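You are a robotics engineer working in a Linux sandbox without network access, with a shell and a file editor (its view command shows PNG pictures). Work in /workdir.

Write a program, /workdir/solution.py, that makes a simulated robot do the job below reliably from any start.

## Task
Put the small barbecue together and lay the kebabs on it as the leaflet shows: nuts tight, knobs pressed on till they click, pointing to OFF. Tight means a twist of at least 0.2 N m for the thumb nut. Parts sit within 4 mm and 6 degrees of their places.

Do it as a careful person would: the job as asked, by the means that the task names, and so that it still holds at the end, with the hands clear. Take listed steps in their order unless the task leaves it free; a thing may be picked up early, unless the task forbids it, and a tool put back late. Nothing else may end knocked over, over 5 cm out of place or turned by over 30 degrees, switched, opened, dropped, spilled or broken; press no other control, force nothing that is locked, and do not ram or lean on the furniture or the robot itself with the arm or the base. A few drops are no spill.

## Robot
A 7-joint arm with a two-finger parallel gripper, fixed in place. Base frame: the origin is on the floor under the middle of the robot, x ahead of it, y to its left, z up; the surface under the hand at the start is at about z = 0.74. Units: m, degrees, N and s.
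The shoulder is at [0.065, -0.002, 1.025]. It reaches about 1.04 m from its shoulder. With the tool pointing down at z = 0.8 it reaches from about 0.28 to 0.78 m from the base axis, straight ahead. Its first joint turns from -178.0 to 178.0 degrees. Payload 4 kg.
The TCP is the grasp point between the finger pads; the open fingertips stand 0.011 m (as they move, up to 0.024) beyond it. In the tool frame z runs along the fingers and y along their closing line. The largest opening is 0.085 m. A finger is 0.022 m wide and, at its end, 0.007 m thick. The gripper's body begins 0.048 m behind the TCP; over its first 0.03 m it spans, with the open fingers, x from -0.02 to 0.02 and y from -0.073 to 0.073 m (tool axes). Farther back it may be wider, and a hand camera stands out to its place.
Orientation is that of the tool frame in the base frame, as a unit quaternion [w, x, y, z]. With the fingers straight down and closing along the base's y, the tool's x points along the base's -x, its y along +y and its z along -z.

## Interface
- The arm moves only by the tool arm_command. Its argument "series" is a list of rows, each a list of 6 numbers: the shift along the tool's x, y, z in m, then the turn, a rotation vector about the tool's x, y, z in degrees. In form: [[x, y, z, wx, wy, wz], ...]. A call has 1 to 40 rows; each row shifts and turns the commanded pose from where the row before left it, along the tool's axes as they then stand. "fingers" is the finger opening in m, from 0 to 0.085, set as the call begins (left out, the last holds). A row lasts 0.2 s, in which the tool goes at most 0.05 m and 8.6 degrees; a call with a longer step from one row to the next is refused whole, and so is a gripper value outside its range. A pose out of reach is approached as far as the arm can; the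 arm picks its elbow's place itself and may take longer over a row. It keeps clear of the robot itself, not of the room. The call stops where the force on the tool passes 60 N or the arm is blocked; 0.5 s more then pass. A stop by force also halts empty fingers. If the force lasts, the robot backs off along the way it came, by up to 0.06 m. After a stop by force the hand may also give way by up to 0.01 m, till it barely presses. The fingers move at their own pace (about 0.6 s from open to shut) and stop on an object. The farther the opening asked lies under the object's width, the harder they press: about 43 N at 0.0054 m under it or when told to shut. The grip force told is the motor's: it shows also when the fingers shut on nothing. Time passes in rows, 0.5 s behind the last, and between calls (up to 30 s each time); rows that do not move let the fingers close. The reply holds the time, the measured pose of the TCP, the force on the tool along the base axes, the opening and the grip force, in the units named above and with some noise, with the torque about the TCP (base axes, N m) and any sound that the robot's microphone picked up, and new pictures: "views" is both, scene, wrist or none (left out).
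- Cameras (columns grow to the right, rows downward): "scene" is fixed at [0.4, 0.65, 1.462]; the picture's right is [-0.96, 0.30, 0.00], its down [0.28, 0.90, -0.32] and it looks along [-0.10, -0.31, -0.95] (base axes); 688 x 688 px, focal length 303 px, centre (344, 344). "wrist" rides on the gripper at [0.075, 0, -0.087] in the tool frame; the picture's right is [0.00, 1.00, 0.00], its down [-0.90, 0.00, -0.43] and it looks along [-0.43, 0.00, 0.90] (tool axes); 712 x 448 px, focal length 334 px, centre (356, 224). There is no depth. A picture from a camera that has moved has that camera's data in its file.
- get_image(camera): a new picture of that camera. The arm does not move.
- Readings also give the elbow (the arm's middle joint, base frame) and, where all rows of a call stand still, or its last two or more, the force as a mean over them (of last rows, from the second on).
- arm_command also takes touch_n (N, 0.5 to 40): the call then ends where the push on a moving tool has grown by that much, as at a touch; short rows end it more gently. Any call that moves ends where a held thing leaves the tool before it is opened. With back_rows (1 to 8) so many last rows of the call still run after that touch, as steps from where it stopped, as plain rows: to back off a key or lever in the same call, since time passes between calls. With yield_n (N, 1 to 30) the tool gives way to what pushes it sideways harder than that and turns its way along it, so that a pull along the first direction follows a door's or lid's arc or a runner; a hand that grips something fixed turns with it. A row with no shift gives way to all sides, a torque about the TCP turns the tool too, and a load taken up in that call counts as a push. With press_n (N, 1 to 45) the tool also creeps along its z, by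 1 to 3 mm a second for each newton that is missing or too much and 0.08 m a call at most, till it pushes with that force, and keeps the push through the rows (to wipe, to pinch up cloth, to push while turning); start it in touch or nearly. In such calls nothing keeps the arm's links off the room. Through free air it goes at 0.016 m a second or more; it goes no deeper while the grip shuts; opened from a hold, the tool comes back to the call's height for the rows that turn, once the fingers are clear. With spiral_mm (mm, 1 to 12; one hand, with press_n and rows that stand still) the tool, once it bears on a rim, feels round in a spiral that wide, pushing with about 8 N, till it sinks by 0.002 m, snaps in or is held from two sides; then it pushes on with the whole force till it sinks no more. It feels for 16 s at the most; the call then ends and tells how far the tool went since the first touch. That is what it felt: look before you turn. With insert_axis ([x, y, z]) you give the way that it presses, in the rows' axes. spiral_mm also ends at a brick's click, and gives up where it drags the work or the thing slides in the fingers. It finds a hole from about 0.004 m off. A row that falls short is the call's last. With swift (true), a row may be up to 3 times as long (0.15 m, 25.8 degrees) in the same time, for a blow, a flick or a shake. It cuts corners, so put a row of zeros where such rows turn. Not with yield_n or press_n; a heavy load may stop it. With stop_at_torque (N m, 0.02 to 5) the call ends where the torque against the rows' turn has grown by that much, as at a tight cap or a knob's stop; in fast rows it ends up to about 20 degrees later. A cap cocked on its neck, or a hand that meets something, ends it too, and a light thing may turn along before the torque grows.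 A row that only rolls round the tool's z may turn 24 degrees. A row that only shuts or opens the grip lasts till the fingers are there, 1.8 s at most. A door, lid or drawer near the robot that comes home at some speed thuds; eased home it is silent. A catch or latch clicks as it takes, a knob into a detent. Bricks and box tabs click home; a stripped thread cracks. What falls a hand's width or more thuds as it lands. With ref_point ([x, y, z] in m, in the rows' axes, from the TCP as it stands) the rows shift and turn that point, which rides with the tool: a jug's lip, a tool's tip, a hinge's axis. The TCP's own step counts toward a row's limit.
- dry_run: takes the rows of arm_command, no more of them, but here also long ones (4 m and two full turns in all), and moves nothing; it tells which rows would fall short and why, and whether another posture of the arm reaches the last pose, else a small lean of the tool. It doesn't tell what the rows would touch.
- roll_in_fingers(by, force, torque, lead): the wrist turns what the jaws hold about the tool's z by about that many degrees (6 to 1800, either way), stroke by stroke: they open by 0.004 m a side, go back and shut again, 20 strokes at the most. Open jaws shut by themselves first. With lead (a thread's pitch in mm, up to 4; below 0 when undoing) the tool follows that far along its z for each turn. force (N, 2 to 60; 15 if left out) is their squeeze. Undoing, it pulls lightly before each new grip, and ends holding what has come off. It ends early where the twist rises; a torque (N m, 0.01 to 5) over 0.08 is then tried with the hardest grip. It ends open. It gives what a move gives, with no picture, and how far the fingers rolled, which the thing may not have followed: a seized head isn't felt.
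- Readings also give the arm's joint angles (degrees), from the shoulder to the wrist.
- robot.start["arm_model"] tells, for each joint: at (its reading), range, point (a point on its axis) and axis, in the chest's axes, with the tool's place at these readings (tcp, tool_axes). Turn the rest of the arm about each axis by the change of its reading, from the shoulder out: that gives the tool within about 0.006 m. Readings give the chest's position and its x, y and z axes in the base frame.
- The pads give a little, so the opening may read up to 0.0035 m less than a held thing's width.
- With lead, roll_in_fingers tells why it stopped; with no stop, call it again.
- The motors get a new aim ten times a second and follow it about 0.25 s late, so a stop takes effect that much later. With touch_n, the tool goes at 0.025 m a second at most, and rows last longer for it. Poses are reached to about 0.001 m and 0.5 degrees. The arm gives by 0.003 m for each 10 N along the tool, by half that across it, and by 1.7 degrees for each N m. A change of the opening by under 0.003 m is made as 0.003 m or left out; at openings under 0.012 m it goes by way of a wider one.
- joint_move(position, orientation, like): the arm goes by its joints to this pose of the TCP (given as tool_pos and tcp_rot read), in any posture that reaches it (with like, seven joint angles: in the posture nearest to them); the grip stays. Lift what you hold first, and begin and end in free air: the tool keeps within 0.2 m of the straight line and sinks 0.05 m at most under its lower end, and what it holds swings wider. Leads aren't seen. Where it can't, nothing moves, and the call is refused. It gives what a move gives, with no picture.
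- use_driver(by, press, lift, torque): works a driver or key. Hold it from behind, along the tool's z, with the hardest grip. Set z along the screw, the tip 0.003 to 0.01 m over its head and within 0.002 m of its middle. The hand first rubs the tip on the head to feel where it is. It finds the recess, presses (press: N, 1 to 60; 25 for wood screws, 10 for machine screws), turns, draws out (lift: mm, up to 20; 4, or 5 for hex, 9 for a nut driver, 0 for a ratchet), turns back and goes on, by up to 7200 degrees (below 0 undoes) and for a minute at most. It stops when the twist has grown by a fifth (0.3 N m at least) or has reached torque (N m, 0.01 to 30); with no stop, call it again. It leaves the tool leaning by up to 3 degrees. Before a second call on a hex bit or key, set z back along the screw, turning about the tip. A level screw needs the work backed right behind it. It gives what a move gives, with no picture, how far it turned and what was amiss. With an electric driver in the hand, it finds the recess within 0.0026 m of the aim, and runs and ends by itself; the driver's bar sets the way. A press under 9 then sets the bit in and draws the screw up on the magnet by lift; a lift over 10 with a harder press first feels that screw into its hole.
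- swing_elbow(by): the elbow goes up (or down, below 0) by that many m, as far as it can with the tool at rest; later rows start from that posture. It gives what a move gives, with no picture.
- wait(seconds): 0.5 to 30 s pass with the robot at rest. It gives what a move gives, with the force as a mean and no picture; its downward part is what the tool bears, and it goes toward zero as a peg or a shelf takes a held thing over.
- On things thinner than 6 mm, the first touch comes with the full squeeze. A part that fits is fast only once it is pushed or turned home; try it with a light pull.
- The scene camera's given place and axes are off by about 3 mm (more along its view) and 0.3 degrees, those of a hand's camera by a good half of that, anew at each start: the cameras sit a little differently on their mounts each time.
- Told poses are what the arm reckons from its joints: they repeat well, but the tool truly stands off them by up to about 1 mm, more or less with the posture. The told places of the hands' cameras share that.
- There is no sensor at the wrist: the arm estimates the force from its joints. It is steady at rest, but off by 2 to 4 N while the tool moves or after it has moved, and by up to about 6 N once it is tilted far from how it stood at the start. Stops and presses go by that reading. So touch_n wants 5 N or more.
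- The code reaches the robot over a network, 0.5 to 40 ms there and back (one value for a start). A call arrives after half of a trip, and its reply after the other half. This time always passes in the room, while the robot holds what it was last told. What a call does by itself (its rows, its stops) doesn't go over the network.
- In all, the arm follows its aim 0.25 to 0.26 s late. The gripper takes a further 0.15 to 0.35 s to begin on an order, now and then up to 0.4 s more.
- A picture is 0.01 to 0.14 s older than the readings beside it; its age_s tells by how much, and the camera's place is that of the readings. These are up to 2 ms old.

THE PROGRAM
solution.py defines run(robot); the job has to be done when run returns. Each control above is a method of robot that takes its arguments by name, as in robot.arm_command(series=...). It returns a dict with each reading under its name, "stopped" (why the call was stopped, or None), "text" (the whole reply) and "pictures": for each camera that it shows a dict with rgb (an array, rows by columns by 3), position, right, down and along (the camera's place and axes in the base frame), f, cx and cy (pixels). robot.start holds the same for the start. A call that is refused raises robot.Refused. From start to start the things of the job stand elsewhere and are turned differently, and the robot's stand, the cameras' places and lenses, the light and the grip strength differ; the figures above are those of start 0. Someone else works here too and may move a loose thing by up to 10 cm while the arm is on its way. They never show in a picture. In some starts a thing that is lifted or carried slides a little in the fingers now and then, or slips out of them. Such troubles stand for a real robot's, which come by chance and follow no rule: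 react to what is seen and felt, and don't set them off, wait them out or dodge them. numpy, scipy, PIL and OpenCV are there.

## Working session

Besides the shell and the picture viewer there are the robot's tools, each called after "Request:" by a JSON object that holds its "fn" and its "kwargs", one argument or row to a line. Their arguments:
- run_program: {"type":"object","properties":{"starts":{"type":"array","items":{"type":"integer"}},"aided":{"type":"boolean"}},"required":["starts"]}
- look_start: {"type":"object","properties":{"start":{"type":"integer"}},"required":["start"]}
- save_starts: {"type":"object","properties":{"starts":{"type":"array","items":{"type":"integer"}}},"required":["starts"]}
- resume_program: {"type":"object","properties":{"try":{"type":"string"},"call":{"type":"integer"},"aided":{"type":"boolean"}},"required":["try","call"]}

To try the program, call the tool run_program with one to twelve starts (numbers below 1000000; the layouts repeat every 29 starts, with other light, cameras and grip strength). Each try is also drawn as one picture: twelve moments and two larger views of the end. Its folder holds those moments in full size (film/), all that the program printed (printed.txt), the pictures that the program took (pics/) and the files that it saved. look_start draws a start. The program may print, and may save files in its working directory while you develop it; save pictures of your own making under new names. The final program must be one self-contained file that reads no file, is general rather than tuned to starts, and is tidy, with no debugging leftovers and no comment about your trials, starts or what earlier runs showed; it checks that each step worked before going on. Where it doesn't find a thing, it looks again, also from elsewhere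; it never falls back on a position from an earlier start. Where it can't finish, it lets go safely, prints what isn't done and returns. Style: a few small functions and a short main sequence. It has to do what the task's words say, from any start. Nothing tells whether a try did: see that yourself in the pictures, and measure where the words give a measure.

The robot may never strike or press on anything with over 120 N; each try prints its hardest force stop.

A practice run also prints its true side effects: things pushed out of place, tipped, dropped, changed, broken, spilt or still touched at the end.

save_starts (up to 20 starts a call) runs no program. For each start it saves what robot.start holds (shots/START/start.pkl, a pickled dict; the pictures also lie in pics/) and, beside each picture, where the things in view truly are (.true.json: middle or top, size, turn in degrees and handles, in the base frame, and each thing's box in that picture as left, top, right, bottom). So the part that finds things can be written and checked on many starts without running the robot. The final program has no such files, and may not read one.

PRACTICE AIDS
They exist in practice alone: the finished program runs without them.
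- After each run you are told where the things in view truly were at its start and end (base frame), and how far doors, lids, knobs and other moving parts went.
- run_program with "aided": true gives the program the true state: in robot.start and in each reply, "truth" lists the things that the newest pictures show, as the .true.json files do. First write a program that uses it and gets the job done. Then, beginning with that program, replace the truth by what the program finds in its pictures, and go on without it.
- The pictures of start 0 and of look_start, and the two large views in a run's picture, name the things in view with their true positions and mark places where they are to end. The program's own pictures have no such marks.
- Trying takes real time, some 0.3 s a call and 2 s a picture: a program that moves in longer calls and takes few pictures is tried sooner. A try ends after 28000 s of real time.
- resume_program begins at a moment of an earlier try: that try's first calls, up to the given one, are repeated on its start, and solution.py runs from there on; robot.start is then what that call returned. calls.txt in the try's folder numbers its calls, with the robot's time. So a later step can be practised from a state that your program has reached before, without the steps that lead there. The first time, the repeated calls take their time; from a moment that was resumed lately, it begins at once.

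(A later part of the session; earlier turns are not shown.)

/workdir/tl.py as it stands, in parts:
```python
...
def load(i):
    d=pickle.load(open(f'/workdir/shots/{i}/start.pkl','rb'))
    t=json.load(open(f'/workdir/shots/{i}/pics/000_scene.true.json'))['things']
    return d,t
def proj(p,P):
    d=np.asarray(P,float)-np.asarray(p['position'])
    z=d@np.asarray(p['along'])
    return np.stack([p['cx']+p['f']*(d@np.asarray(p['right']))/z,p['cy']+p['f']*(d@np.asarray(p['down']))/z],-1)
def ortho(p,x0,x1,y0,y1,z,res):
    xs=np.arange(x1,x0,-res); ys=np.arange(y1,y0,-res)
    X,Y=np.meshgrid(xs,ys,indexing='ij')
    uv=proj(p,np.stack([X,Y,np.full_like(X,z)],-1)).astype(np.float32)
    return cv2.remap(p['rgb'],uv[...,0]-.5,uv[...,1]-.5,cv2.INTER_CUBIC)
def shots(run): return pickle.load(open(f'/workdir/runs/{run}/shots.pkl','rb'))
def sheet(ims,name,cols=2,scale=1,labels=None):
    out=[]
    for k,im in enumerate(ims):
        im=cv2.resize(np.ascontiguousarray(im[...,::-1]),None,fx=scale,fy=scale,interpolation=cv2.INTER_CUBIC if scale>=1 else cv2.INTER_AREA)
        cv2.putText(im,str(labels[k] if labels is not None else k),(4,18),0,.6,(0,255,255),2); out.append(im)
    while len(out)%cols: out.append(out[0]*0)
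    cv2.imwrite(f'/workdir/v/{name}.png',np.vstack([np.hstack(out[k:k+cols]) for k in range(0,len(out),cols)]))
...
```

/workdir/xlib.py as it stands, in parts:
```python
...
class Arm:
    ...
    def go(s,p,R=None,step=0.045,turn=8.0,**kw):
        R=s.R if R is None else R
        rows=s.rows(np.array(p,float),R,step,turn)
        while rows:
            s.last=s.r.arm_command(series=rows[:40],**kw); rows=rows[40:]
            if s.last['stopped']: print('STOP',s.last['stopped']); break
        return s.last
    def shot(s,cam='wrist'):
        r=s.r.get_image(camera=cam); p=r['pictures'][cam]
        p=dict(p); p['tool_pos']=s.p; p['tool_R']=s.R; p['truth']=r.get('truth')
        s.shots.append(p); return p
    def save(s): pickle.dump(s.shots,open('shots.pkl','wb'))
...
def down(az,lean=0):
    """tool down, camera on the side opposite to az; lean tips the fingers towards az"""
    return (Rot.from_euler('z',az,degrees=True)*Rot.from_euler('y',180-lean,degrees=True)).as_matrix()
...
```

View /workdir/v/a.png

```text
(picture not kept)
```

```bash
cd /workdir; python3 -c "
from tl import *
ims=[]
for i in range(29):
    d,t=load(i); p=d['pictures']['scene']
    im=ortho(p,-0.3,1.2,-0.95,0.95,0.79,0.002)
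    k=np.mean([x['centre'] for x in t if 'kebab' in x['name']],0)
    # table heading from the teal area
    o=ortho(p,-0.5,1.3,-1.1,1.1,0.74,0.005).astype(int); m=((o[...,1]-o[...,0]>20)&(o[...,2]-o[...,0]>15)).astype(np.uint8)
    m=cv2.morphologyEx(m,cv2.MORPH_OPEN,np.ones((3,3))); n,l,st,_=cv2.connectedComponentsWithStats(m); pts=np.argwhere(l==1+st[1:,4].argmax())
    xy=np.array([1.3,1.1])-pts*.005; (c,wh,a)=cv2.minAreaRect(xy.astype(np.float32)); a=np.radians(a if wh[0]<wh[1] else a-90); f=np.array([np.cos(a),np.sin(a)]); f*=np.sign(f@c); r=np.array([f[1],-f[0]])
    print(i,np.round(c,2),np.round(sorted(wh),2),round(np.degrees(np.arctan2(f[1],f[0]))), 'front edge',round(f@(np.array(c)-[.06,0])-min(wh)/2,2),'side',round(r@(np.array(c)-[.06,0]),2))
    U,V=np.meshgrid(np.arange(-.25,.35,.0022),np.arange(.45,0,-.0022))
    P=np.array(c)+U[...,None]*r+V[...,None]*f
    uv=proj(p,np.dstack([P,np.full_like(U,.79)])).astype(np.float32)
    ims.append(cv2.remap(p['rgb'],uv[...,0]-.5,uv[...,1]-.5,cv2.INTER_CUBIC))
sheet(ims,'a',5)
"
```

```text
0 [0.48 0.53] [0.8  1.39] 57 front edge 0.27 side 0.07
1 [0.57 0.39] [0.81 1.41] 35 front edge 0.23 side -0.03
2 [0.55 0.4 ] [0.79 1.32] 39 front edge 0.24 side 0.0
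3 [0.47 0.51] [0.8  1.39] 44 front edge 0.26 side -0.08
4 [ 0.73 -0.04] [0.81 1.41] -3 front edge 0.26 side 0.01
5 [0.59 0.41] [0.79 1.39] 30 front edge 0.27 side -0.08
6 [ 0.6  -0.21] [0.79 1.4 ] 0 front edge 0.14 side 0.21
7 [0.59 0.46] [0.79 1.38] 35 front edge 0.3 side -0.07
8 [0.59 0.32] [0.8  1.38] 35 front edge 0.22 side 0.05
9 [0.55 0.38] [0.79 1.38] 41 front edge 0.22 side 0.03
10 [ 0.7  -0.14] [0.79 1.39] -14 front edge 0.26 side -0.03
11 [ 0.7  -0.13] [0.8  1.39] 6 front edge 0.22 side 0.19
12 [ 0.66 -0.34] [0.79 1.39] -38 front edge 0.29 side -0.1
13 [ 0.67 -0.07] [0.8  1.41] 1 front edge 0.21 side 0.08
14 [0.58 0.32] [0.79 1.18] 30 front edge 0.21 side -0.01
15 [0.49 0.45] [0.79 1.38] 43 front edge 0.23 side -0.04
16 [ 0.62 -0.13] [0.79 1.39] -14 front edge 0.18 side -0.01
17 [0.55 0.41] [0.79 1.38] 43 front edge 0.24 side 0.04
18 [0.55 0.48] [0.8  1.39] 45 front edge 0.28 side 0.01
19 [0.72 0.21] [0.79 1.37] 14 front edge 0.3 side -0.05
20 [ 0.63 -0.17] [0.8  1.39] -4 front edge 0.18 side 0.14
21 [0.56 0.46] [0.8 1.4] 38 front edge 0.27 side -0.06
22 [0.68 0.11] [0.79 1.39] 12 front edge 0.24 side 0.03
23 [ 0.75 -0.04] [0.8 1.4] -1 front edge 0.29 side 0.03
24 [0.64 0.34] [0.79 1.4 ] 37 front edge 0.27 side 0.07
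25 [0.51 0.5 ] [0.8  1.39] 40 front edge 0.27 side -0.1
26 [0.79 0.25] [0.79 1.38] 7 front edge 0.36 side -0.15
27 [0.75 0.05] [0.79 1.37] 8 front edge 0.29 side 0.05
28 [0.58 0.48] [0.79 1.38] 45 front edge 0.31 side 0.03
```

View /workdir/v/a.png

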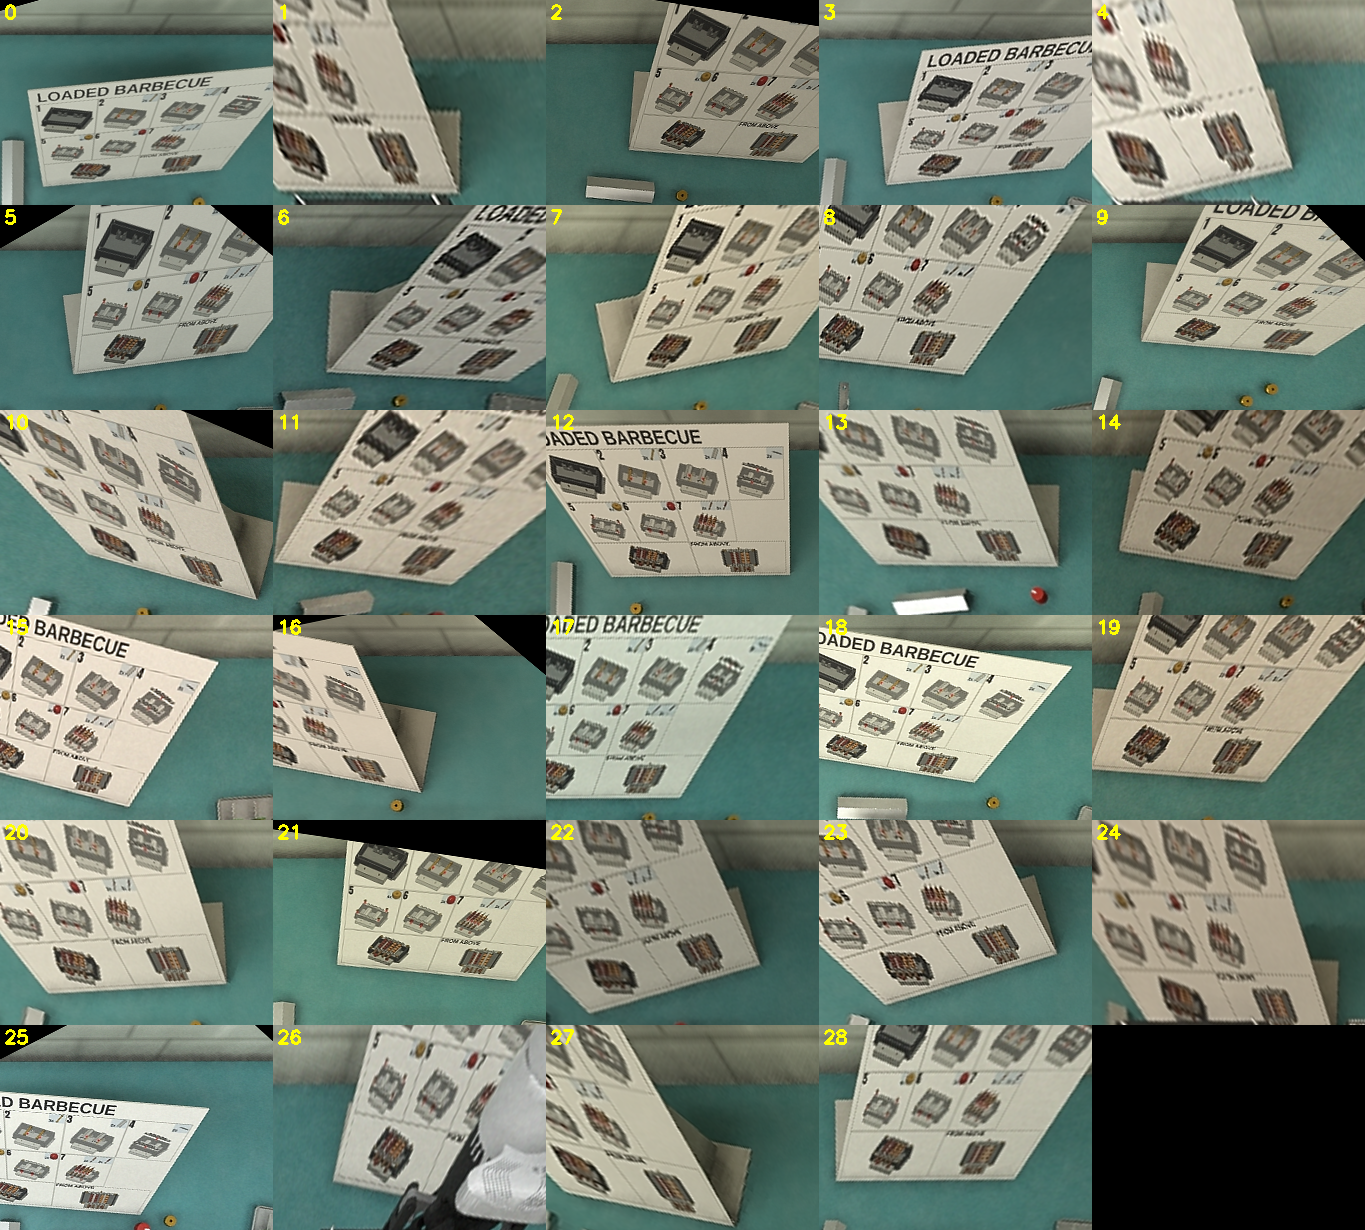

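```bash
cd /workdir; cat > solution.py <<'E'
import sys,time; sys.path.insert(0,'/workdir')
from xlib import *
def run(robot):
    a=Arm(robot)
    def show(tag,p,R):
        print(tag,a.last['time'],np.round((a.p-p)*1000,1),np.round(np.degrees(Rot.from_matrix(a.R@R.T).as_rotvec()),2),a.last['force'],a.last['joint angles'])
    def raw(rows,**k): a.last=robot.arm_command(series=rows,**k)
    a.go(a.p,down(-60))
    for p,R in ((np.array([0.4,0.41,0.92]),down(-123)),(np.array([0.3,0.35,0.90]),down(-33))):
        a.go(p,R); show('first',p,R)
        for i in range(3): raw([[0]*6]); show('zero',p,R)
        a.last=robot.wait(seconds=2); show('wait',p,R)
        for i in range(3): a.go(p,R); show('again',p,R)
        for d in (.0003,.0003,.0003,-.0003,-.0003,-.0003,.001,-.001,.002,-.002):
            raw([[d,0,0,0,0,0]]); show(f'x{d}',p,R)
        for d in (.0003,.0003,-.0003,-.0003,.001,-.001):
            raw([[0,d,0,0,0,0]]); show(f'y{d}',p,R)
        for d in (.2,.2,-.2,-.2,1,-1):
            raw([[0,0,0,0,0,d]]); show(f'rz{d}',p,R)
        for i in range(5):
            raw([[0,0,.004,0,0,0]]); show('down',p,R)
        raw([[0,0,-.02,0,0,0]]); show('up',p,R)
        raw([[0,0,.002,0,0,0]]*10,touch_n=6); show('touch',p,R)
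    a.go(np.array([0.3,0.35,1.0]),down(-123)); 
    a.shot('scene')
    a.go(np.array([0.3,0.35,1.0]),down(-123,-60)); a.shot('scene')
    a.go(np.array([0.25,0.35,1.1]),down(-123,-130)); a.shot('scene'); a.shot()
    a.save()
E
```

```text
(no output)
```

Request:
{"fn": "run_program", "kwargs": {
  "starts": [0],
  "aided": true
}}

```text
start 0: the program ran to its end; ended at 75 s after 82 calls; force stops 0; side effects: none; picture: runs/006_start0/film.png
truly, at the start (base frame, m): burner tube middle [0.206, 0.519, 0.75], turned 141.0 degrees; flame cover middle [0.164, 0.64, 0.754], turned -33.0 degrees; burner tube middle [0.072, 0.47, 0.75], turned -38.0 degrees; flame cover middle [0.327, 0.713, 0.754], turned -33.0 degrees; skewer rail middle [-0.057, 0.62, 0.755], turned -97.0 degrees; skewer rail middle [0.058, 0.577, 0.755], turned 56.0 degrees; lamb kebab middle [0.741, 0.135, 0.756], turned -32.0 degrees; lamb kebab middle [0.653, 0.19, 0.756], turned -32.0 degrees; chicken kebab middle [0.785, 0.107, 0.756], turned -32.0 degrees; chicken kebab middle [0.697, 0.162, 0.756], turned -32.0 degrees; gas knob middle [0.464, 0.139, 0.75], turned 65.0 degrees; gas knob middle [0.562, 0.192, 0.75], turned 38.0 degrees; thumb nut middle [0.17, 0.327, 0.748], turned 79.0 degrees; thumb nut middle [0.233, 0.275, 0.748], turned -122.0 degrees; thumb nut middle [0.654, 0.421, 0.748], turned -16.0 degrees
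truly, at the end (base frame, m): burner tube middle [0.206, 0.519, 0.75], turned 141.0 degrees; flame cover middle [0.164, 0.64, 0.754], turned -33.0 degrees; burner tube middle [0.072, 0.47, 0.75], turned -38.0 degrees; flame cover middle [0.327, 0.713, 0.754], turned -33.0 degrees; skewer rail middle [-0.057, 0.62, 0.755], turned -97.0 degrees; skewer rail middle [0.058, 0.577, 0.755], turned 56.0 degrees; lamb kebab middle [0.741, 0.135, 0.756], turned -32.0 degrees; lamb kebab middle [0.653, 0.19, 0.756], turned -32.0 degrees; chicken kebab middle [0.785, 0.107, 0.756], turned -32.0 degrees; chicken kebab middle [0.697, 0.162, 0.756], turned -32.0 degrees; gas knob middle [0.464, 0.139, 0.75], turned 65.0 degrees; gas knob middle [0.562, 0.192, 0.75], turned 38.0 degrees; thumb nut middle [0.17, 0.327, 0.748], turned 79.0 degrees; thumb nut middle [0.481, 0.206, 0.748], turned -89.0 degrees; thumb nut middle [0.233, 0.275, 0.748], turned -122.0 degrees; thumb nut middle [0.654, 0.421, 0.748], turned -16.0 degrees
0.03  0.11 -0.1 ] [-0.3, -0.1, -2.2] [55.6, 25.1, 0.1, 103.5, -0.1, 51.3, 91.4]
x-0.001 49.8 [-0.2  0.1 -1. ] [ 0.03  0.11 -0.24] [-0.9, 0.2, -1.1] [55.5, 25.2, 0.1, 103.6, -0.2, 51.2, 91.6]
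x0.002 50.5 [-2.3  0.7  0. ] [ 0.   0.  -0.1] [-0.4, -0.6, -2.5] [55.7, 25.0, 0.1, 103.6, -0.1, 51.3, 91.3]
x-0.002 51.2 [-0.3  0.1  0. ] [ 0.03  0.11 -0.13] [-1.2, -0.8, -2.7] [55.4, 25.1, 0.1, 103.5, -0.1, 51.4, 91.6]
y0.0003 51.9 [-0.5  0.1 -0.1] [ 0.03  0.11 -0.13] [-1.1, -0.8, -2.7] [55.4, 25.1, 0.1, 103.5, -0.1, 51.4, 91.6]
y0.0003 52.6 [-0.5  0.1  0. ] [ 0.03  0.11 -0.13] [-1.1, -0.7, -2.6] [55.4, 25.1, 0.1, 103.5, -0.1, 51.4, 91.6]
y-0.0003 53.4 [-0.5  0.1  0. ] [ 0.03  0.11 -0.13] [-1.1, -0.7, -2.7] [55.4, 25.1, 0.1, 103.5, -0.1, 51.4, 91.6]
y-0.0003 54.1 [-0.5  0.1  0. ] [ 0.03  0.11 -0.13] [-1.1, -0.7, -2.7] [55.4, 25.1, 0.1, 103.5, -0.1, 51.4, 91.6]
y0.001 54.8 [0.  1.1 0.1] [ 0.03  0.11 -0.13] [-0.8, -2.0, -2.9] [55.5, 25.2, 0.1, 103.3, -0.1, 51.5, 91.5]
y-0.001 55.5 [-0.3  0.2 -0.2] [ 0.03  0.11 -0.13] [0.9, -1.9, -3.5] [55.4, 25.1, 0.1, 103.5, -0.1, 51.3, 91.5]
rz0.2 56.3 [-0.3  0.2 -0.2] [ 0.03  0.11 -0.13] [0.8, -2.0, -3.3] [55.4, 25.1, 0.1, 103.6, -0.1, 51.3, 91.5]
rz0.2 57.0 [-0.4  0.2 -0.3] [ 0.03  0.11 -0.72] [0.6, -2.2, -2.6] [55.5, 25.1, 0.2, 103.6, -0.2, 51.3, 91.1]
rz-0.2 57.7 [-0.3  0.2 -0.2] [ 0.03  0.11 -0.24] [0.7, -1.5, -1.6] [55.4, 25.1, 0.0, 103.6, -0.1, 51.3, 91.5]
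rz-0.2 58.4 [-0.4  0.2 -0.3] [ 0.03  0.11 -0.24] [0.6, -1.5, -1.5] [55.4, 25.1, 0.0, 103.6, -0.1, 51.3, 91.5]
rz1 59.1 [-0.2  0.1 -0.4] [ 0.03  0.11 -1.19] [0.1, -1.4, -0.5] [56.9, 25.1, 2.1, 103.6, -1.2, 51.4, 91.6]
rz-1 59.9 [-0.3  0.1 -0.3] [ 0.03  0.11 -0.1 ] [-0.3, -1.8, -0.6] [56.6, 25.1, 1.7, 103.6, -1.0, 51.4, 92.4]
down 60.6 [-0.4  0.2 -4.2] [-0.08  0.14 -0.24] [0.0, -1.0, -0.3] [56.6, 25.5, 1.7, 103.8, -1.0, 50.8, 92.4]
down 61.3 [ 0.   0.4 -8.5] [ 0.03  0.11 -0.24] [-0.5, -1.0, 0.6] [56.5, 25.9, 1.6, 104.1, -1.0, 50.0, 92.4]
down 62.0 [ -0.5  -0.4 -12.3] [-0.08  0.14 -0.24] [0.7, -0.8, -0.4] [56.5, 26.2, 1.5, 104.5, -1.0, 49.3, 92.4]
down 62.8 [ -0.4  -0.3 -16.7] [-0.08  0.14 -0.24] [1.5, -0.1, -0.3] [56.4, 26.6, 1.5, 104.9, -1.0, 48.6, 92.4]
down 63.5 [ -0.1  -0.1 -20.8] [-0.08  0.14 -0.24] [1.1, 0.5, 0.1] [56.4, 27.0, 1.4, 105.1, -0.9, 48.0, 92.4]
up 64.2 [-0.3 -0.1 -0.3] [ 0.03  0.11 -0.1 ] [-0.3, -1.0, -2.4] [56.2, 25.1, 1.2, 103.6, -0.7, 51.3, 92.2]
touch 66.7 [ -0.7   0.  -20.5] [-0.08  0.14 -0.24] [-0.1, -1.3, 2.0] [56.0, 27.0, 0.9, 105.1, -0.6, 48.0, 92.0]
```

```bash
cd /workdir; head -45 runs/006_start0/printed.txt | cut -c1-90; python3 -c "
from tl import *
s=shots('006_start0')
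sheet([s[0]['rgb'][:448],s[1]['rgb'][:448],s[2]['rgb'][:448],s[3]['rgb'][:,12:700]],'a')
"
```

```text
first 4.5 [1.6 0.7 1.2] [ 0.32 -0.35  0.13] [-0.2, -1.4, 0.2] [64.3, 37.1, 24.6, 79.9, -16
zero 5.2 [1.2 0.4 0.9] [ 0.16 -0.3   0.23] [-0.3, -1.5, -0.1] [64.3, 37.1, 24.5, 80.0, -15
zero 5.9 [1.2 0.5 1.1] [ 0.16 -0.3   0.23] [-0.3, -1.5, -0.2] [64.3, 37.1, 24.5, 79.9, -15
zero 6.6 [1.2 0.5 1. ] [ 0.16 -0.3   0.23] [-0.4, -1.5, -0.2] [64.3, 37.1, 24.5, 79.9, -15
wait 9.2 [1.2 0.5 1. ] [ 0.16 -0.3   0.23] [-0.3, -1.5, -0.2] [64.3, 37.1, 24.5, 79.9, -15
again 10.0 [0.  0.2 0.5] [-0.2  -0.11 -0.28] [0.3, -0.9, -1.4] [64.5, 37.3, 24.7, 79.8, -1
again 10.7 [-0.7 -0.2 -1. ] [0.4  0.22 0.23] [0.2, -0.9, -1.6] [63.9, 37.2, 24.2, 80.2, -1
again 11.4 [ 0.6 -0.4  0.3] [-0.2  -0.11  0.23] [-0.3, -1.3, -3.2] [64.3, 37.4, 24.5, 79.7
x0.0003 12.2 [ 0.4 -0.5  0.1] [-0.2  -0.11  0.23] [-0.2, -1.4, -3.2] [64.3, 37.4, 24.5, 79
x0.0003 12.9 [0.8 0.6 0.1] [-0.26 -0.01  0.23] [-1.4, -0.9, -3.2] [64.3, 37.5, 24.5, 79.4,
x0.0003 13.6 [0.9 0.6 0.1] [-0.2  -0.11  0.23] [-1.4, -0.9, -3.1] [64.3, 37.5, 24.5, 79.5,
x-0.0003 14.3 [0.9 0.6 0.1] [-0.2  -0.11  0.23] [-1.4, -1.0, -3.1] [64.3, 37.5, 24.5, 79.5
x-0.0003 15.0 [0.9 0.6 0.1] [-0.2  -0.11  0.23] [-1.5, -1.0, -3.1] [64.3, 37.5, 24.5, 79.5
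x-0.0003 15.8 [ 0.5 -0.2  0.2] [-0.2  -0.11  0.23] [-1.0, -1.1, -3.2] [64.3, 37.4, 24.5, 7
x0.001 16.5 [0.8 0.6 0.3] [-0.26 -0.01  0.23] [-1.3, -1.0, -2.4] [64.3, 37.5, 24.5, 79.4, 
x-0.001 17.2 [ 0.5 -0.2  0.2] [-0.2  -0.11  0.23] [-1.0, -0.4, -1.8] [64.3, 37.4, 24.5, 79
x0.002 17.9 [1.3 2.1 0.3] [-0.26 -0.01  0.23] [-0.3, -1.6, -2.0] [64.3, 37.7, 24.4, 79.0, 
x-0.002 18.7 [0.8 0.2 0.5] [-0.2  -0.11  0.23] [-0.2, 0.0, -2.5] [64.2, 37.4, 24.4, 79.5, 
y0.0003 19.4 [0.7 0.2 0.4] [-0.2  -0.11  0.23] [-0.1, 0.0, -2.6] [64.2, 37.4, 24.4, 79.5, 
y0.0003 20.1 [0.8 0.2 0.3] [-0.2  -0.11  0.23] [-0.1, 0.0, -2.5] [64.2, 37.4, 24.4, 79.5, 
y-0.0003 20.8 [0.7 0.2 0.4] [-0.2  -0.11  0.23] [-0.1, 0.0, -2.6] [64.2, 37.4, 24.4, 79.5,
y-0.0003 21.6 [0.7 0.2 0.4] [-0.2  -0.11  0.23] [-0.2, 0.0, -2.6] [64.2, 37.4, 24.4, 79.5,
y0.001 22.3 [ 1.7 -1.4  0.6] [-0.2  -0.11  0.23] [-0.4, -0.2, -1.8] [64.1, 37.4, 24.4, 79.
y-0.001 23.0 [0.8 0.1 0.5] [-0.2  -0.11  0.23] [-0.6, -1.3, -1.4] [64.2, 37.4, 24.4, 79.5,
rz0.2 23.7 [0.8 0.1 0.4] [-0.2  -0.11 -0.28] [0.0, -1.3, -2.0] [64.3, 37.5, 24.5, 79.5, -1
rz0.2 24.4 [0.8 0.  0.4] [-0.2  -0.11 -0.28] [0.0, -1.4, -2.0] [64.3, 37.5, 24.5, 79.5, -1
rz-0.2 25.2 [0.8 0.1 0.4] [-0.2  -0.11 -0.28] [0.0, -1.4, -2.0] [64.3, 37.5, 24.5, 79.5, -
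rz-0.2 25.9 [0.8 0.1 0.4] [-0.2  -0.11 -0.28] [0.0, -1.3, -2.0] [64.3, 37.5, 24.5, 79.5, -
rz1 26.6 [0.9 0.1 0.6] [-0.2  -0.11 -1.21] [-0.5, -0.5, -1.1] [64.4, 37.5, 24.7, 79.5, -15
rz-1 27.3 [1.  0.  0.3] [-0.2  -0.11 -0.13] [-0.3, -1.2, -0.7] [64.2, 37.5, 24.4, 79.5, -1
down 28.1 [ 0.   0.1 -4.2] [-0.26 -0.01 -0.13] [-0.2, -1.2, -0.9] [64.2, 37.7, 24.3, 80.0,
down 28.8 [-0.1 -0.1 -7.7] [-0.26 -0.01 -0.13] [-1.4, -1.2, 0.7] [64.2, 37.9, 24.2, 80.3, 
down 29.5 [  0.2   0.3 -12.1] [-0.2  -0.11 -0.13] [-0.5, -0.7, 1.1] [64.1, 38.2, 24.0, 80.
down 30.2 [  0.   -0.4 -15.5] [-0.2  -0.11 -0.18] [0.5, -0.4, 1.5] [64.0, 38.3, 23.9, 81.1
down 30.9 [  0.   -0.3 -20.3] [-0.26 -0.01 -0.13] [-0.6, -1.2, 2.5] [64.0, 38.7, 23.8, 81.
up 31.7 [ 0.  -0.4  0.7] [-0.2  -0.11 -0.13] [-0.2, -1.8, -3.4] [64.1, 37.2, 23.9, 79.7, -
touch 34.2 [  0.4   0.1 -19.6] [-0.26 -0.01 -0.13] [1.2, 0.4, 1.2] [64.5, 38.7, 24.8, 81.4
first 37.1 [-0.1 -0.9 -0.1] [0.25 0.04 0.12] [1.4, 0.8, -1.8] [55.2, 24.9, 0.1, 103.9, -0.
zero 37.8 [-0.3 -0.4 -0.1] [0.28 0.15 0.01] [1.6, 0.7, -1.8] [55.3, 25.0, 0.1, 103.8, -0.4
zero 38.6 [-0.3 -0.4 -0.2] [ 0.28  0.15 -0.1 ] [1.6, 0.8, -1.8] [55.3, 25.0, 0.1, 103.8, -
zero 39.3 [-0.3 -0.4 -0.1] [ 0.28  0.15 -0.1 ] [1.5, 0.7, -1.8] [55.3, 25.0, 0.1, 103.8, -
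wait 41.8 [-0.3 -0.4 -0.2] [ 0.28  0.15 -0.1 ] [1.6, 0.7, -1.7] [55.3, 25.0, 0.1, 103.8, -
again 42.5 [0.  0.1 0.1] [-0.32 -0.26 -0.1 ] [0.7, 0.8, -2.6] [56.0, 25.3, 0.4, 103.3, 0.2
again 43.2 [ 0.7 -0.1  0.6] [0.14 0.08 0.37] [0.7, 1.1, -2.5] [55.3, 25.1, 0.1, 103.5, -0.
again 44.0 [-0.4  0.1 -0.1] [ 0.03  0.11 -0.24] [0.4, 0.9, -2.6] [55.5, 25.1, 0.2, 103.5, 
```

View /workdir/v/a.png

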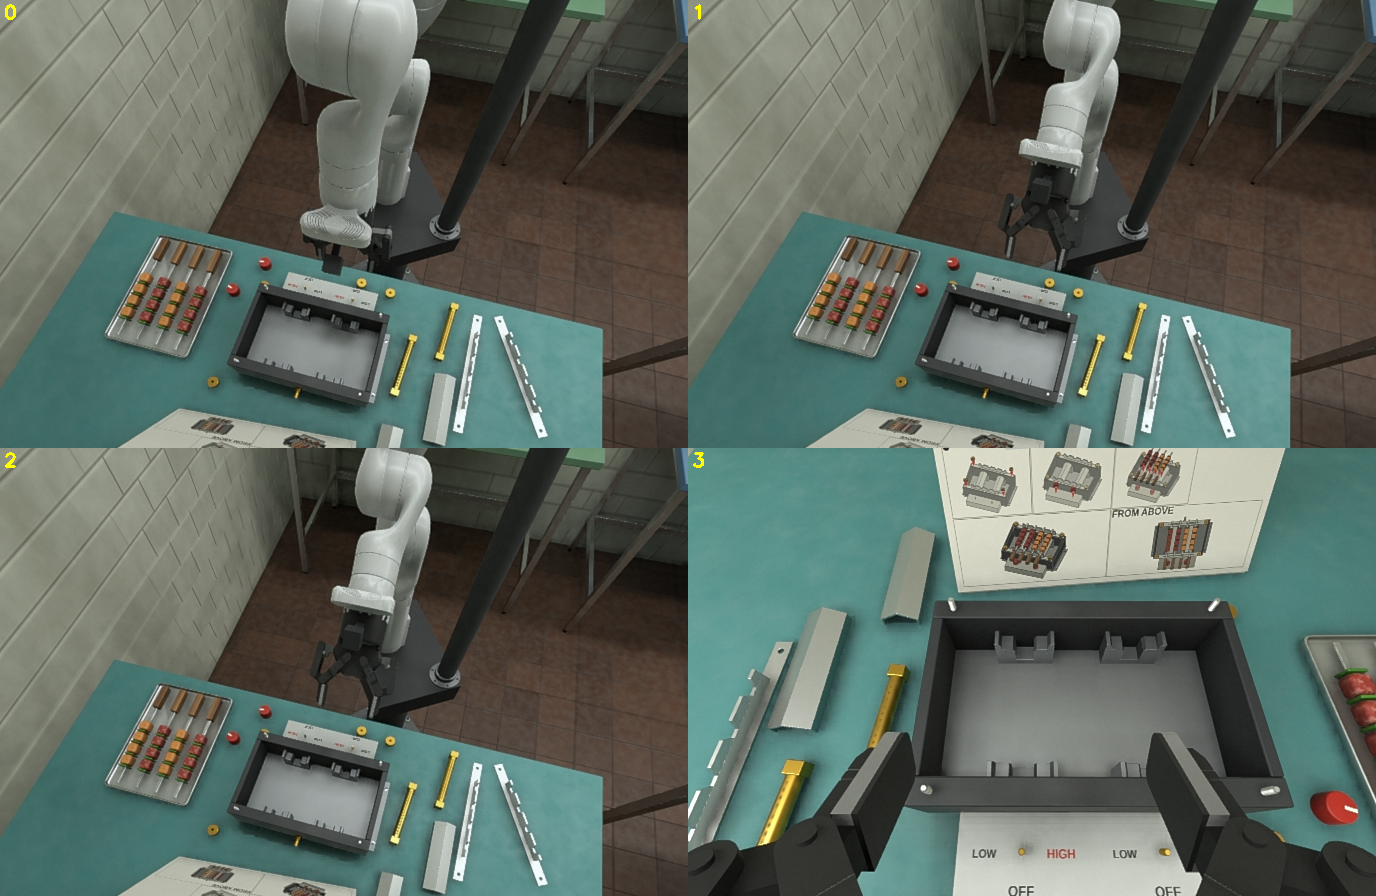

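```bash
cd /workdir; cat > mech.py <<'E'
from xlib import *
class Arm2(Arm):
    def __init__(s,robot):
        super().__init__(robot); s.cp,s.cR=s.p,s.R
    def raw(s,rows,**kw):
        s.last=s.r.arm_command(series=rows,**kw); return s.last
    def sync(s,k=1):
        s.cp=s.cp+k*(s.p-s.cp); s.cR=s.cR@Rot.from_rotvec(k*Rot.from_matrix(s.cR.T@s.R).as_rotvec()).as_matrix()
    def go(s,p,R=None,step=0.04,turn=7.0,fine=0,**kw):
        R=s.cR if R is None else R; p=np.array(p,float)
        rv=Rot.from_matrix(s.cR.T@R).as_rotvec()
        n=int(max(1,np.ceil(np.linalg.norm(p-s.cp)/step),np.ceil(np.degrees(np.linalg.norm(rv))/turn)))
        rows=[[*map(float,(s.cR@Rot.from_rotvec(rv*i/n).as_matrix()).T@(p-s.cp)/n),*map(float,np.degrees(rv)/n)] for i in range(n)]
        if not kw.get('touch_n'): rows+=[[0]*6]
        while rows:
            s.raw(rows[:40],**kw); rows=rows[40:]
            if s.last['stopped']: print('STOP',s.last['stopped']); s.sync(); return s.last
        s.cp,s.cR=p,R; s.sync(.5)
        if fine and np.linalg.norm(s.p-p)>.0005: s.go(p,R,fine=fine-1)
        return s.last
    def grip(s,g): return s.raw([[0]*6]*4,fingers=g)
    def say(s,t): print(t,s.last['time'],s.last['tool_pos'],s.last['force'],s.last['finger_gap'],s.last['grip_force'],[l for l in s.last['text'].split('\n') if l.split(':')[0] not in ('time','tool_pos','tcp_rot','force','mean force','ft_torque','finger_gap','grip_force','joint angles','elbow','chest position','chest axes') and not l.startswith('joints allow')])
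    def snap(s,tag):
        p=s.shot(); p['tag']=tag; p['gap']=s.last['finger_gap']; return p
    def over(s,p,az,z=.93):
        s.go([*s.p[:2],z]); R=s.R; a0=np.degrees(np.arctan2(-R[1,0],-R[0,0])); j=s.last['joint angles'][6]
        rad=lambda p:np.degrees(np.arctan2(p[1],p[0]-.06)); w=lambda a:(a+180)%360-180
        t0=j+w(a0-rad(s.p)+180-j); t1=w(az-rad(p)+180); p0=s.p
        n=int(abs(t1-t0)/120)+1
        for i in range(1,n+1):
            q=p0+(np.array([*p[:2],z])-p0)*i/n; s.go(q,down(rad(q)-180+t0+(t1-t0)*i/n))
UP=np.array([0,0,1.]); YAW=-33.03
def B(x,y,z): return Rot.from_euler('z',YAW,degrees=True).apply([x,y,z])+[.4045,.413,.74]
def pick(a,name,xy,az,h,op):
    a.over(xy,az); a.grip(op); p=np.array([*xy,.74+h])
    a.go(p+.06*UP,fine=1); a.snap(name+' above'); a.go(p+.015*UP,fine=1); a.go(p,step=.005); a.snap(name+' around'); a.grip(0); a.say(name+' gripped'); a.snap(name+' gripped')
    a.go(p+.04*UP,step=.01); a.snap(name+' lifted')
def place(a,name,p,az,op,hover=.045):
    a.over(p,az); a.go(p+hover*UP,fine=2); a.snap(name+' hover'); a.go(p-.003*UP,step=.004,touch_n=7); a.say(name+f' down {(a.p-p).round(4)}'); a.snap(name+' down')
    a.grip(op); a.go(a.p+.07*UP,step=.02); a.snap(name+' done')
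E
cat > solution.py <<'E'
import sys,time; sys.path.insert(0,'/workdir')
from mech import *
def run(robot):
    a=Arm2(robot)
    try:
        for xy,yaw,x in (((.2067,.519),141,-.062),((.072,.47),142,.062)):
            pick(a,'burner',xy,yaw+90,.027,.04); place(a,'burner',B(x,0,.026+.027),YAW-90,.035,.065)
        for xy,yaw,x in (((.1648,.6406),-33,-.062),):
            pick(a,'cover',xy,yaw-90,.024,.07); place(a,'cover',B(x,0,.050+.024),YAW-90,.065)
        for xy,yaw,y in (((.0585,.5776),55.7+180,.093),((-.057,.62),-97,-.093)):
            pick(a,'rail',xy,yaw,.033,.03); place(a,'rail',B(0,y,.085+.033),YAW,.02,.025)
        pick(a,'nut',(.17,.327),-110,.028,.045)
        p=B(-.138,-.093,.103+.028); a.over(p,-123); a.go(p+.004*UP,fine=2); a.snap('nut hover')
        a.raw([[0]*6]*5,press_n=8,spiral_mm=3); a.say('spiral'); a.snap('nut on')
        for i in range(4):
            a.last=robot.roll_in_fingers(by=1800,force=15,torque=.3,lead=1.0); a.say('roll'); print(a.last['ft_torque'],[t for t in a.snap('nut rolled')['truth'] if 'nut' in t['name']][:1])
            if a.last['stopped']: break
        a.sync(); a.go(a.p+.06*UP); a.snap('nut done')
    finally: a.save()
E
```

```text
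(no output)
```

Request:
{"fn": "run_program", "kwargs": {
  "starts": [0],
  "aided": true
}}

```text
start 0: the program ran to its end; ended at 348 s after 150 calls; force stops 0; side effects: none; picture: runs/007_start0/film.png
truly, at the start (base frame, m): burner tube middle [0.206, 0.519, 0.75], turned 141.0 degrees; flame cover middle [0.164, 0.64, 0.754], turned -33.0 degrees; burner tube middle [0.072, 0.47, 0.75], turned -38.0 degrees; flame cover middle [0.327, 0.713, 0.754], turned -33.0 degrees; skewer rail middle [-0.057, 0.62, 0.755], turned -97.0 degrees; skewer rail middle [0.058, 0.577, 0.755], turned 56.0 degrees; lamb kebab middle [0.741, 0.135, 0.756], turned -32.0 degrees; lamb kebab middle [0.653, 0.19, 0.756], turned -32.0 degrees; chicken kebab middle [0.785, 0.107, 0.756], turned -32.0 degrees; chicken kebab middle [0.697, 0.162, 0.756], turned -32.0 degrees; gas knob middle [0.464, 0.139, 0.75], turned 65.0 degrees; gas knob middle [0.562, 0.192, 0.75], turned 38.0 degrees; thumb nut middle [0.17, 0.327, 0.748], turned 79.0 degrees; thumb nut middle [0.233, 0.275, 0.748], turned -122.0 degrees; thumb nut middle [0.654, 0.421, 0.748], turned -16.0 degrees
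truly, at the end (base frame, m): flame cover middle [0.352, 0.448, 0.804], turned -33.0 degrees; burner tube middle [0.457, 0.379, 0.776], turned -33.0 degrees; flame cover middle [0.327, 0.713, 0.754], turned -33.0 degrees; skewer rail middle [0.353, 0.336, 0.84], turned -33.0 degrees; skewer rail middle [0.456, 0.491, 0.84], turned 147.0 degrees; lamb kebab middle [0.741, 0.135, 0.756], turned -32.0 degrees; lamb kebab middle [0.653, 0.19, 0.756], turned -32.0 degrees; chicken kebab middle [0.785, 0.107, 0.756], turned -32.0 degrees; chicken kebab middle [0.697, 0.162, 0.756], turned -32.0 degrees; gas knob middle [0.464, 0.139, 0.75], turned 65.0 degrees; gas knob middle [0.562, 0.192, 0.75], turned 38.0 degrees; thumb nut middle [0.238, 0.41, 0.837], turned 65.0 degrees; thumb nut middle [0.233, 0.275, 0.748], turned -122.0 degrees; thumb nut middle [0.654, 0.421, 0.748], turned -16.0 degrees; leaflet middle [0.602, 0.64, 0.873], turned -28.0 degrees
ool got"]
burner gripped 41.6 [0.0716, 0.4698, 0.7666] [-1.6, 0.4, 1.0] 0.018 42.6 []
burner down [ 0.0001 -0.0002 -0.0001] 54.9 [0.4566, 0.379, 0.7929] [-1.0, -1.6, 6.1] 0.018 43.5 []
cover gripped 71.9 [0.1647, 0.641, 0.7648] [-0.3, 0.5, 0.4] 0.05 43.1 []
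STOP stopped in row 12: the force on the tool changed by as much as was asked; the commanded pose now lies on the row's line, as far along as the tool got
cover down [0.0003 0.0009 0.0011] 82.3 [0.3528, 0.4477, 0.8151] [-0.2, -0.1, -0.5] 0.05 43.2 ["stopped in row 12: the force on the tool changed by as much as was asked; the commanded pose now lies on the row's line, as far along as the tool got"]
rail gripped 97.7 [0.0584, 0.5775, 0.7731] [-0.7, -0.2, 1.9] 0.0041 40.2 []
STOP stopped in row 7: the force on the tool changed by as much as was asked; the commanded pose now lies on the row's line, as far along as the tool got
rail down [0.0009 0.0001 0.0019] 110.5 [0.4561, 0.4911, 0.8599] [-0.1, -0.5, -0.7] 0.0041 40.1 ["stopped in row 7: the force on the tool changed by as much as was asked; the commanded pose now lies on the row's line, as far along as the tool got"]
rail gripped 127.9 [-0.0567, 0.6199, 0.773] [-0.2, 1.0, 0.3] 0.0041 39.6 []
rail down [ 0.0003  0.0001 -0.0001] 139.4 [0.3541, 0.3351, 0.8579] [-2.6, -1.5, 2.5] 0.0041 39.2 []
nut gripped 156.3 [0.1701, 0.3266, 0.7679] [0.9, -0.3, 0.0] 0.0257 43.2 []
spiral 170.5 [0.2378, 0.4097, 0.8629] [-0.7, 0.3, -0.3] 0.0252 42.7 ['the tool went since the first touch: [-0.0001, -0.0003, -0.0001]', 'stopped in row 5: it sank and bears again, or is held from two sides; the commanded pose is now the measured one']
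roll 234.2 [0.2375, 0.4096, 0.8621] [-1.4, -0.8, -1.6] 0.0381 0.1 ['fingers rolled: 910.0', 'strokes: 6']
[0.1, -0.2, 0.25] [{'name': 'thumb nut', 'centre': [0.238, 0.41, 0.84], 'size': [0.026, 0.026, 0.016], 'yaw': -119.0, 'tilt': 0, 'foot_top_z': [0.832, 0.848]}]
roll 293.3 [0.2376, 0.41, 0.8595] [0.2, -3.0, -0.5] 0.0381 0.1 ['fingers rolled: 720.0', 'strokes: 5']
[0.36, 0.14, 0.18] [{'name': 'thumb nut', 'centre': [0.238, 0.41, 0.838], 'size': [0.026, 0.026, 0.016], 'yaw': -119.0, 'tilt': 0, 'foot_top_z': [0.83, 0.846]}]
roll 346.8 [0.2379, 0.4103, 0.858] [2.4, 1.5, -1.1] 0.0384 0.0 ['fingers rolled: 502.0', 'strokes: 5', 'stopped: the twist at the wrist rose to the torque asked for']
[-0.28, 0.43, 0.11] [{'name': 'thumb nut', 'centre': [0.238, 0.41, 0.837], 'size': [0.026, 0.026, 0.016], 'yaw': 65.0, 'tilt': 0, 'foot_top_z': [0.829, 0.845]}]
```

```bash
cd /workdir; head -5 runs/007_start0/printed.txt | cut -c1-200; python3 -c "
from tl import *
s=shots('007_start0')
print([(i,p['tag']) for i,p in enumerate(s)])
k=[0,3,4,6,14,17,18,20,21,24,25,27,35,38,39,44]
sheet([s[i]['rgb'] for i in k],'a',3,.72,labels=[s[i]['tag'] for i in k])
"
```

```text
burner gripped 14.7 [0.2073, 0.5191, 0.7676] [-0.6, -0.1, -1.1] 0.018 43.0 []
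STOP stopped in row 17: the force on the tool changed by as much as was asked; the commanded pose now lies on the row's line, as far along as the tool got
burner down [0.0006 0.0008 0.0006] 24.9 [0.3531, 0.4476, 0.7936] [-0.3, -2.5, -0.1] 0.018 42.8 ["stopped in row 17: the force on the tool changed by as much as was asked; the commanded pose now lies o
burner gripped 41.6 [0.0716, 0.4698, 0.7666] [-1.6, 0.4, 1.0] 0.018 42.6 []
burner down [ 0.0001 -0.0002 -0.0001] 54.9 [0.4566, 0.379, 0.7929] [-1.0, -1.6, 6.1] 0.018 43.5 []
[(0, 'burner above'), (1, 'burner around'), (2, 'burner gripped'), (3, 'burner lifted'), (4, 'burner hover'), (5, 'burner down'), (6, 'burner done'), (7, 'burner above'), (8, 'burner around'), (9, 'burner gripped'), (10, 'burner lifted'), (11, 'burner hover'), (12, 'burner down'), (13, 'burner done'), (14, 'cover above'), (15, 'cover around'), (16, 'cover gripped'), (17, 'cover lifted'), (18, 'cover hover'), (19, 'cover down'), (20, 'cover done'), (21, 'rail above'), (22, 'rail around'), (23, 'rail gripped'), (24, 'rail lifted'), (25, 'rail hover'), (26, 'rail down'), (27, 'rail done'), (28, 'rail above'), (29, 'rail around'), (30, 'rail gripped'), (31, 'rail lifted'), (32, 'rail hover'), (33, 'rail down'), (34, 'rail done'), (35, 'nut above'), (36, 'nut around'), (37, 'nut gripped'), (38, 'nut lifted'), (39, 'nut hover'), (40, 'nut on'), (41, 'nut rolled'), (42, 'nut rolled'), (43, 'nut rolled'), (44, 'nut done')]
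```

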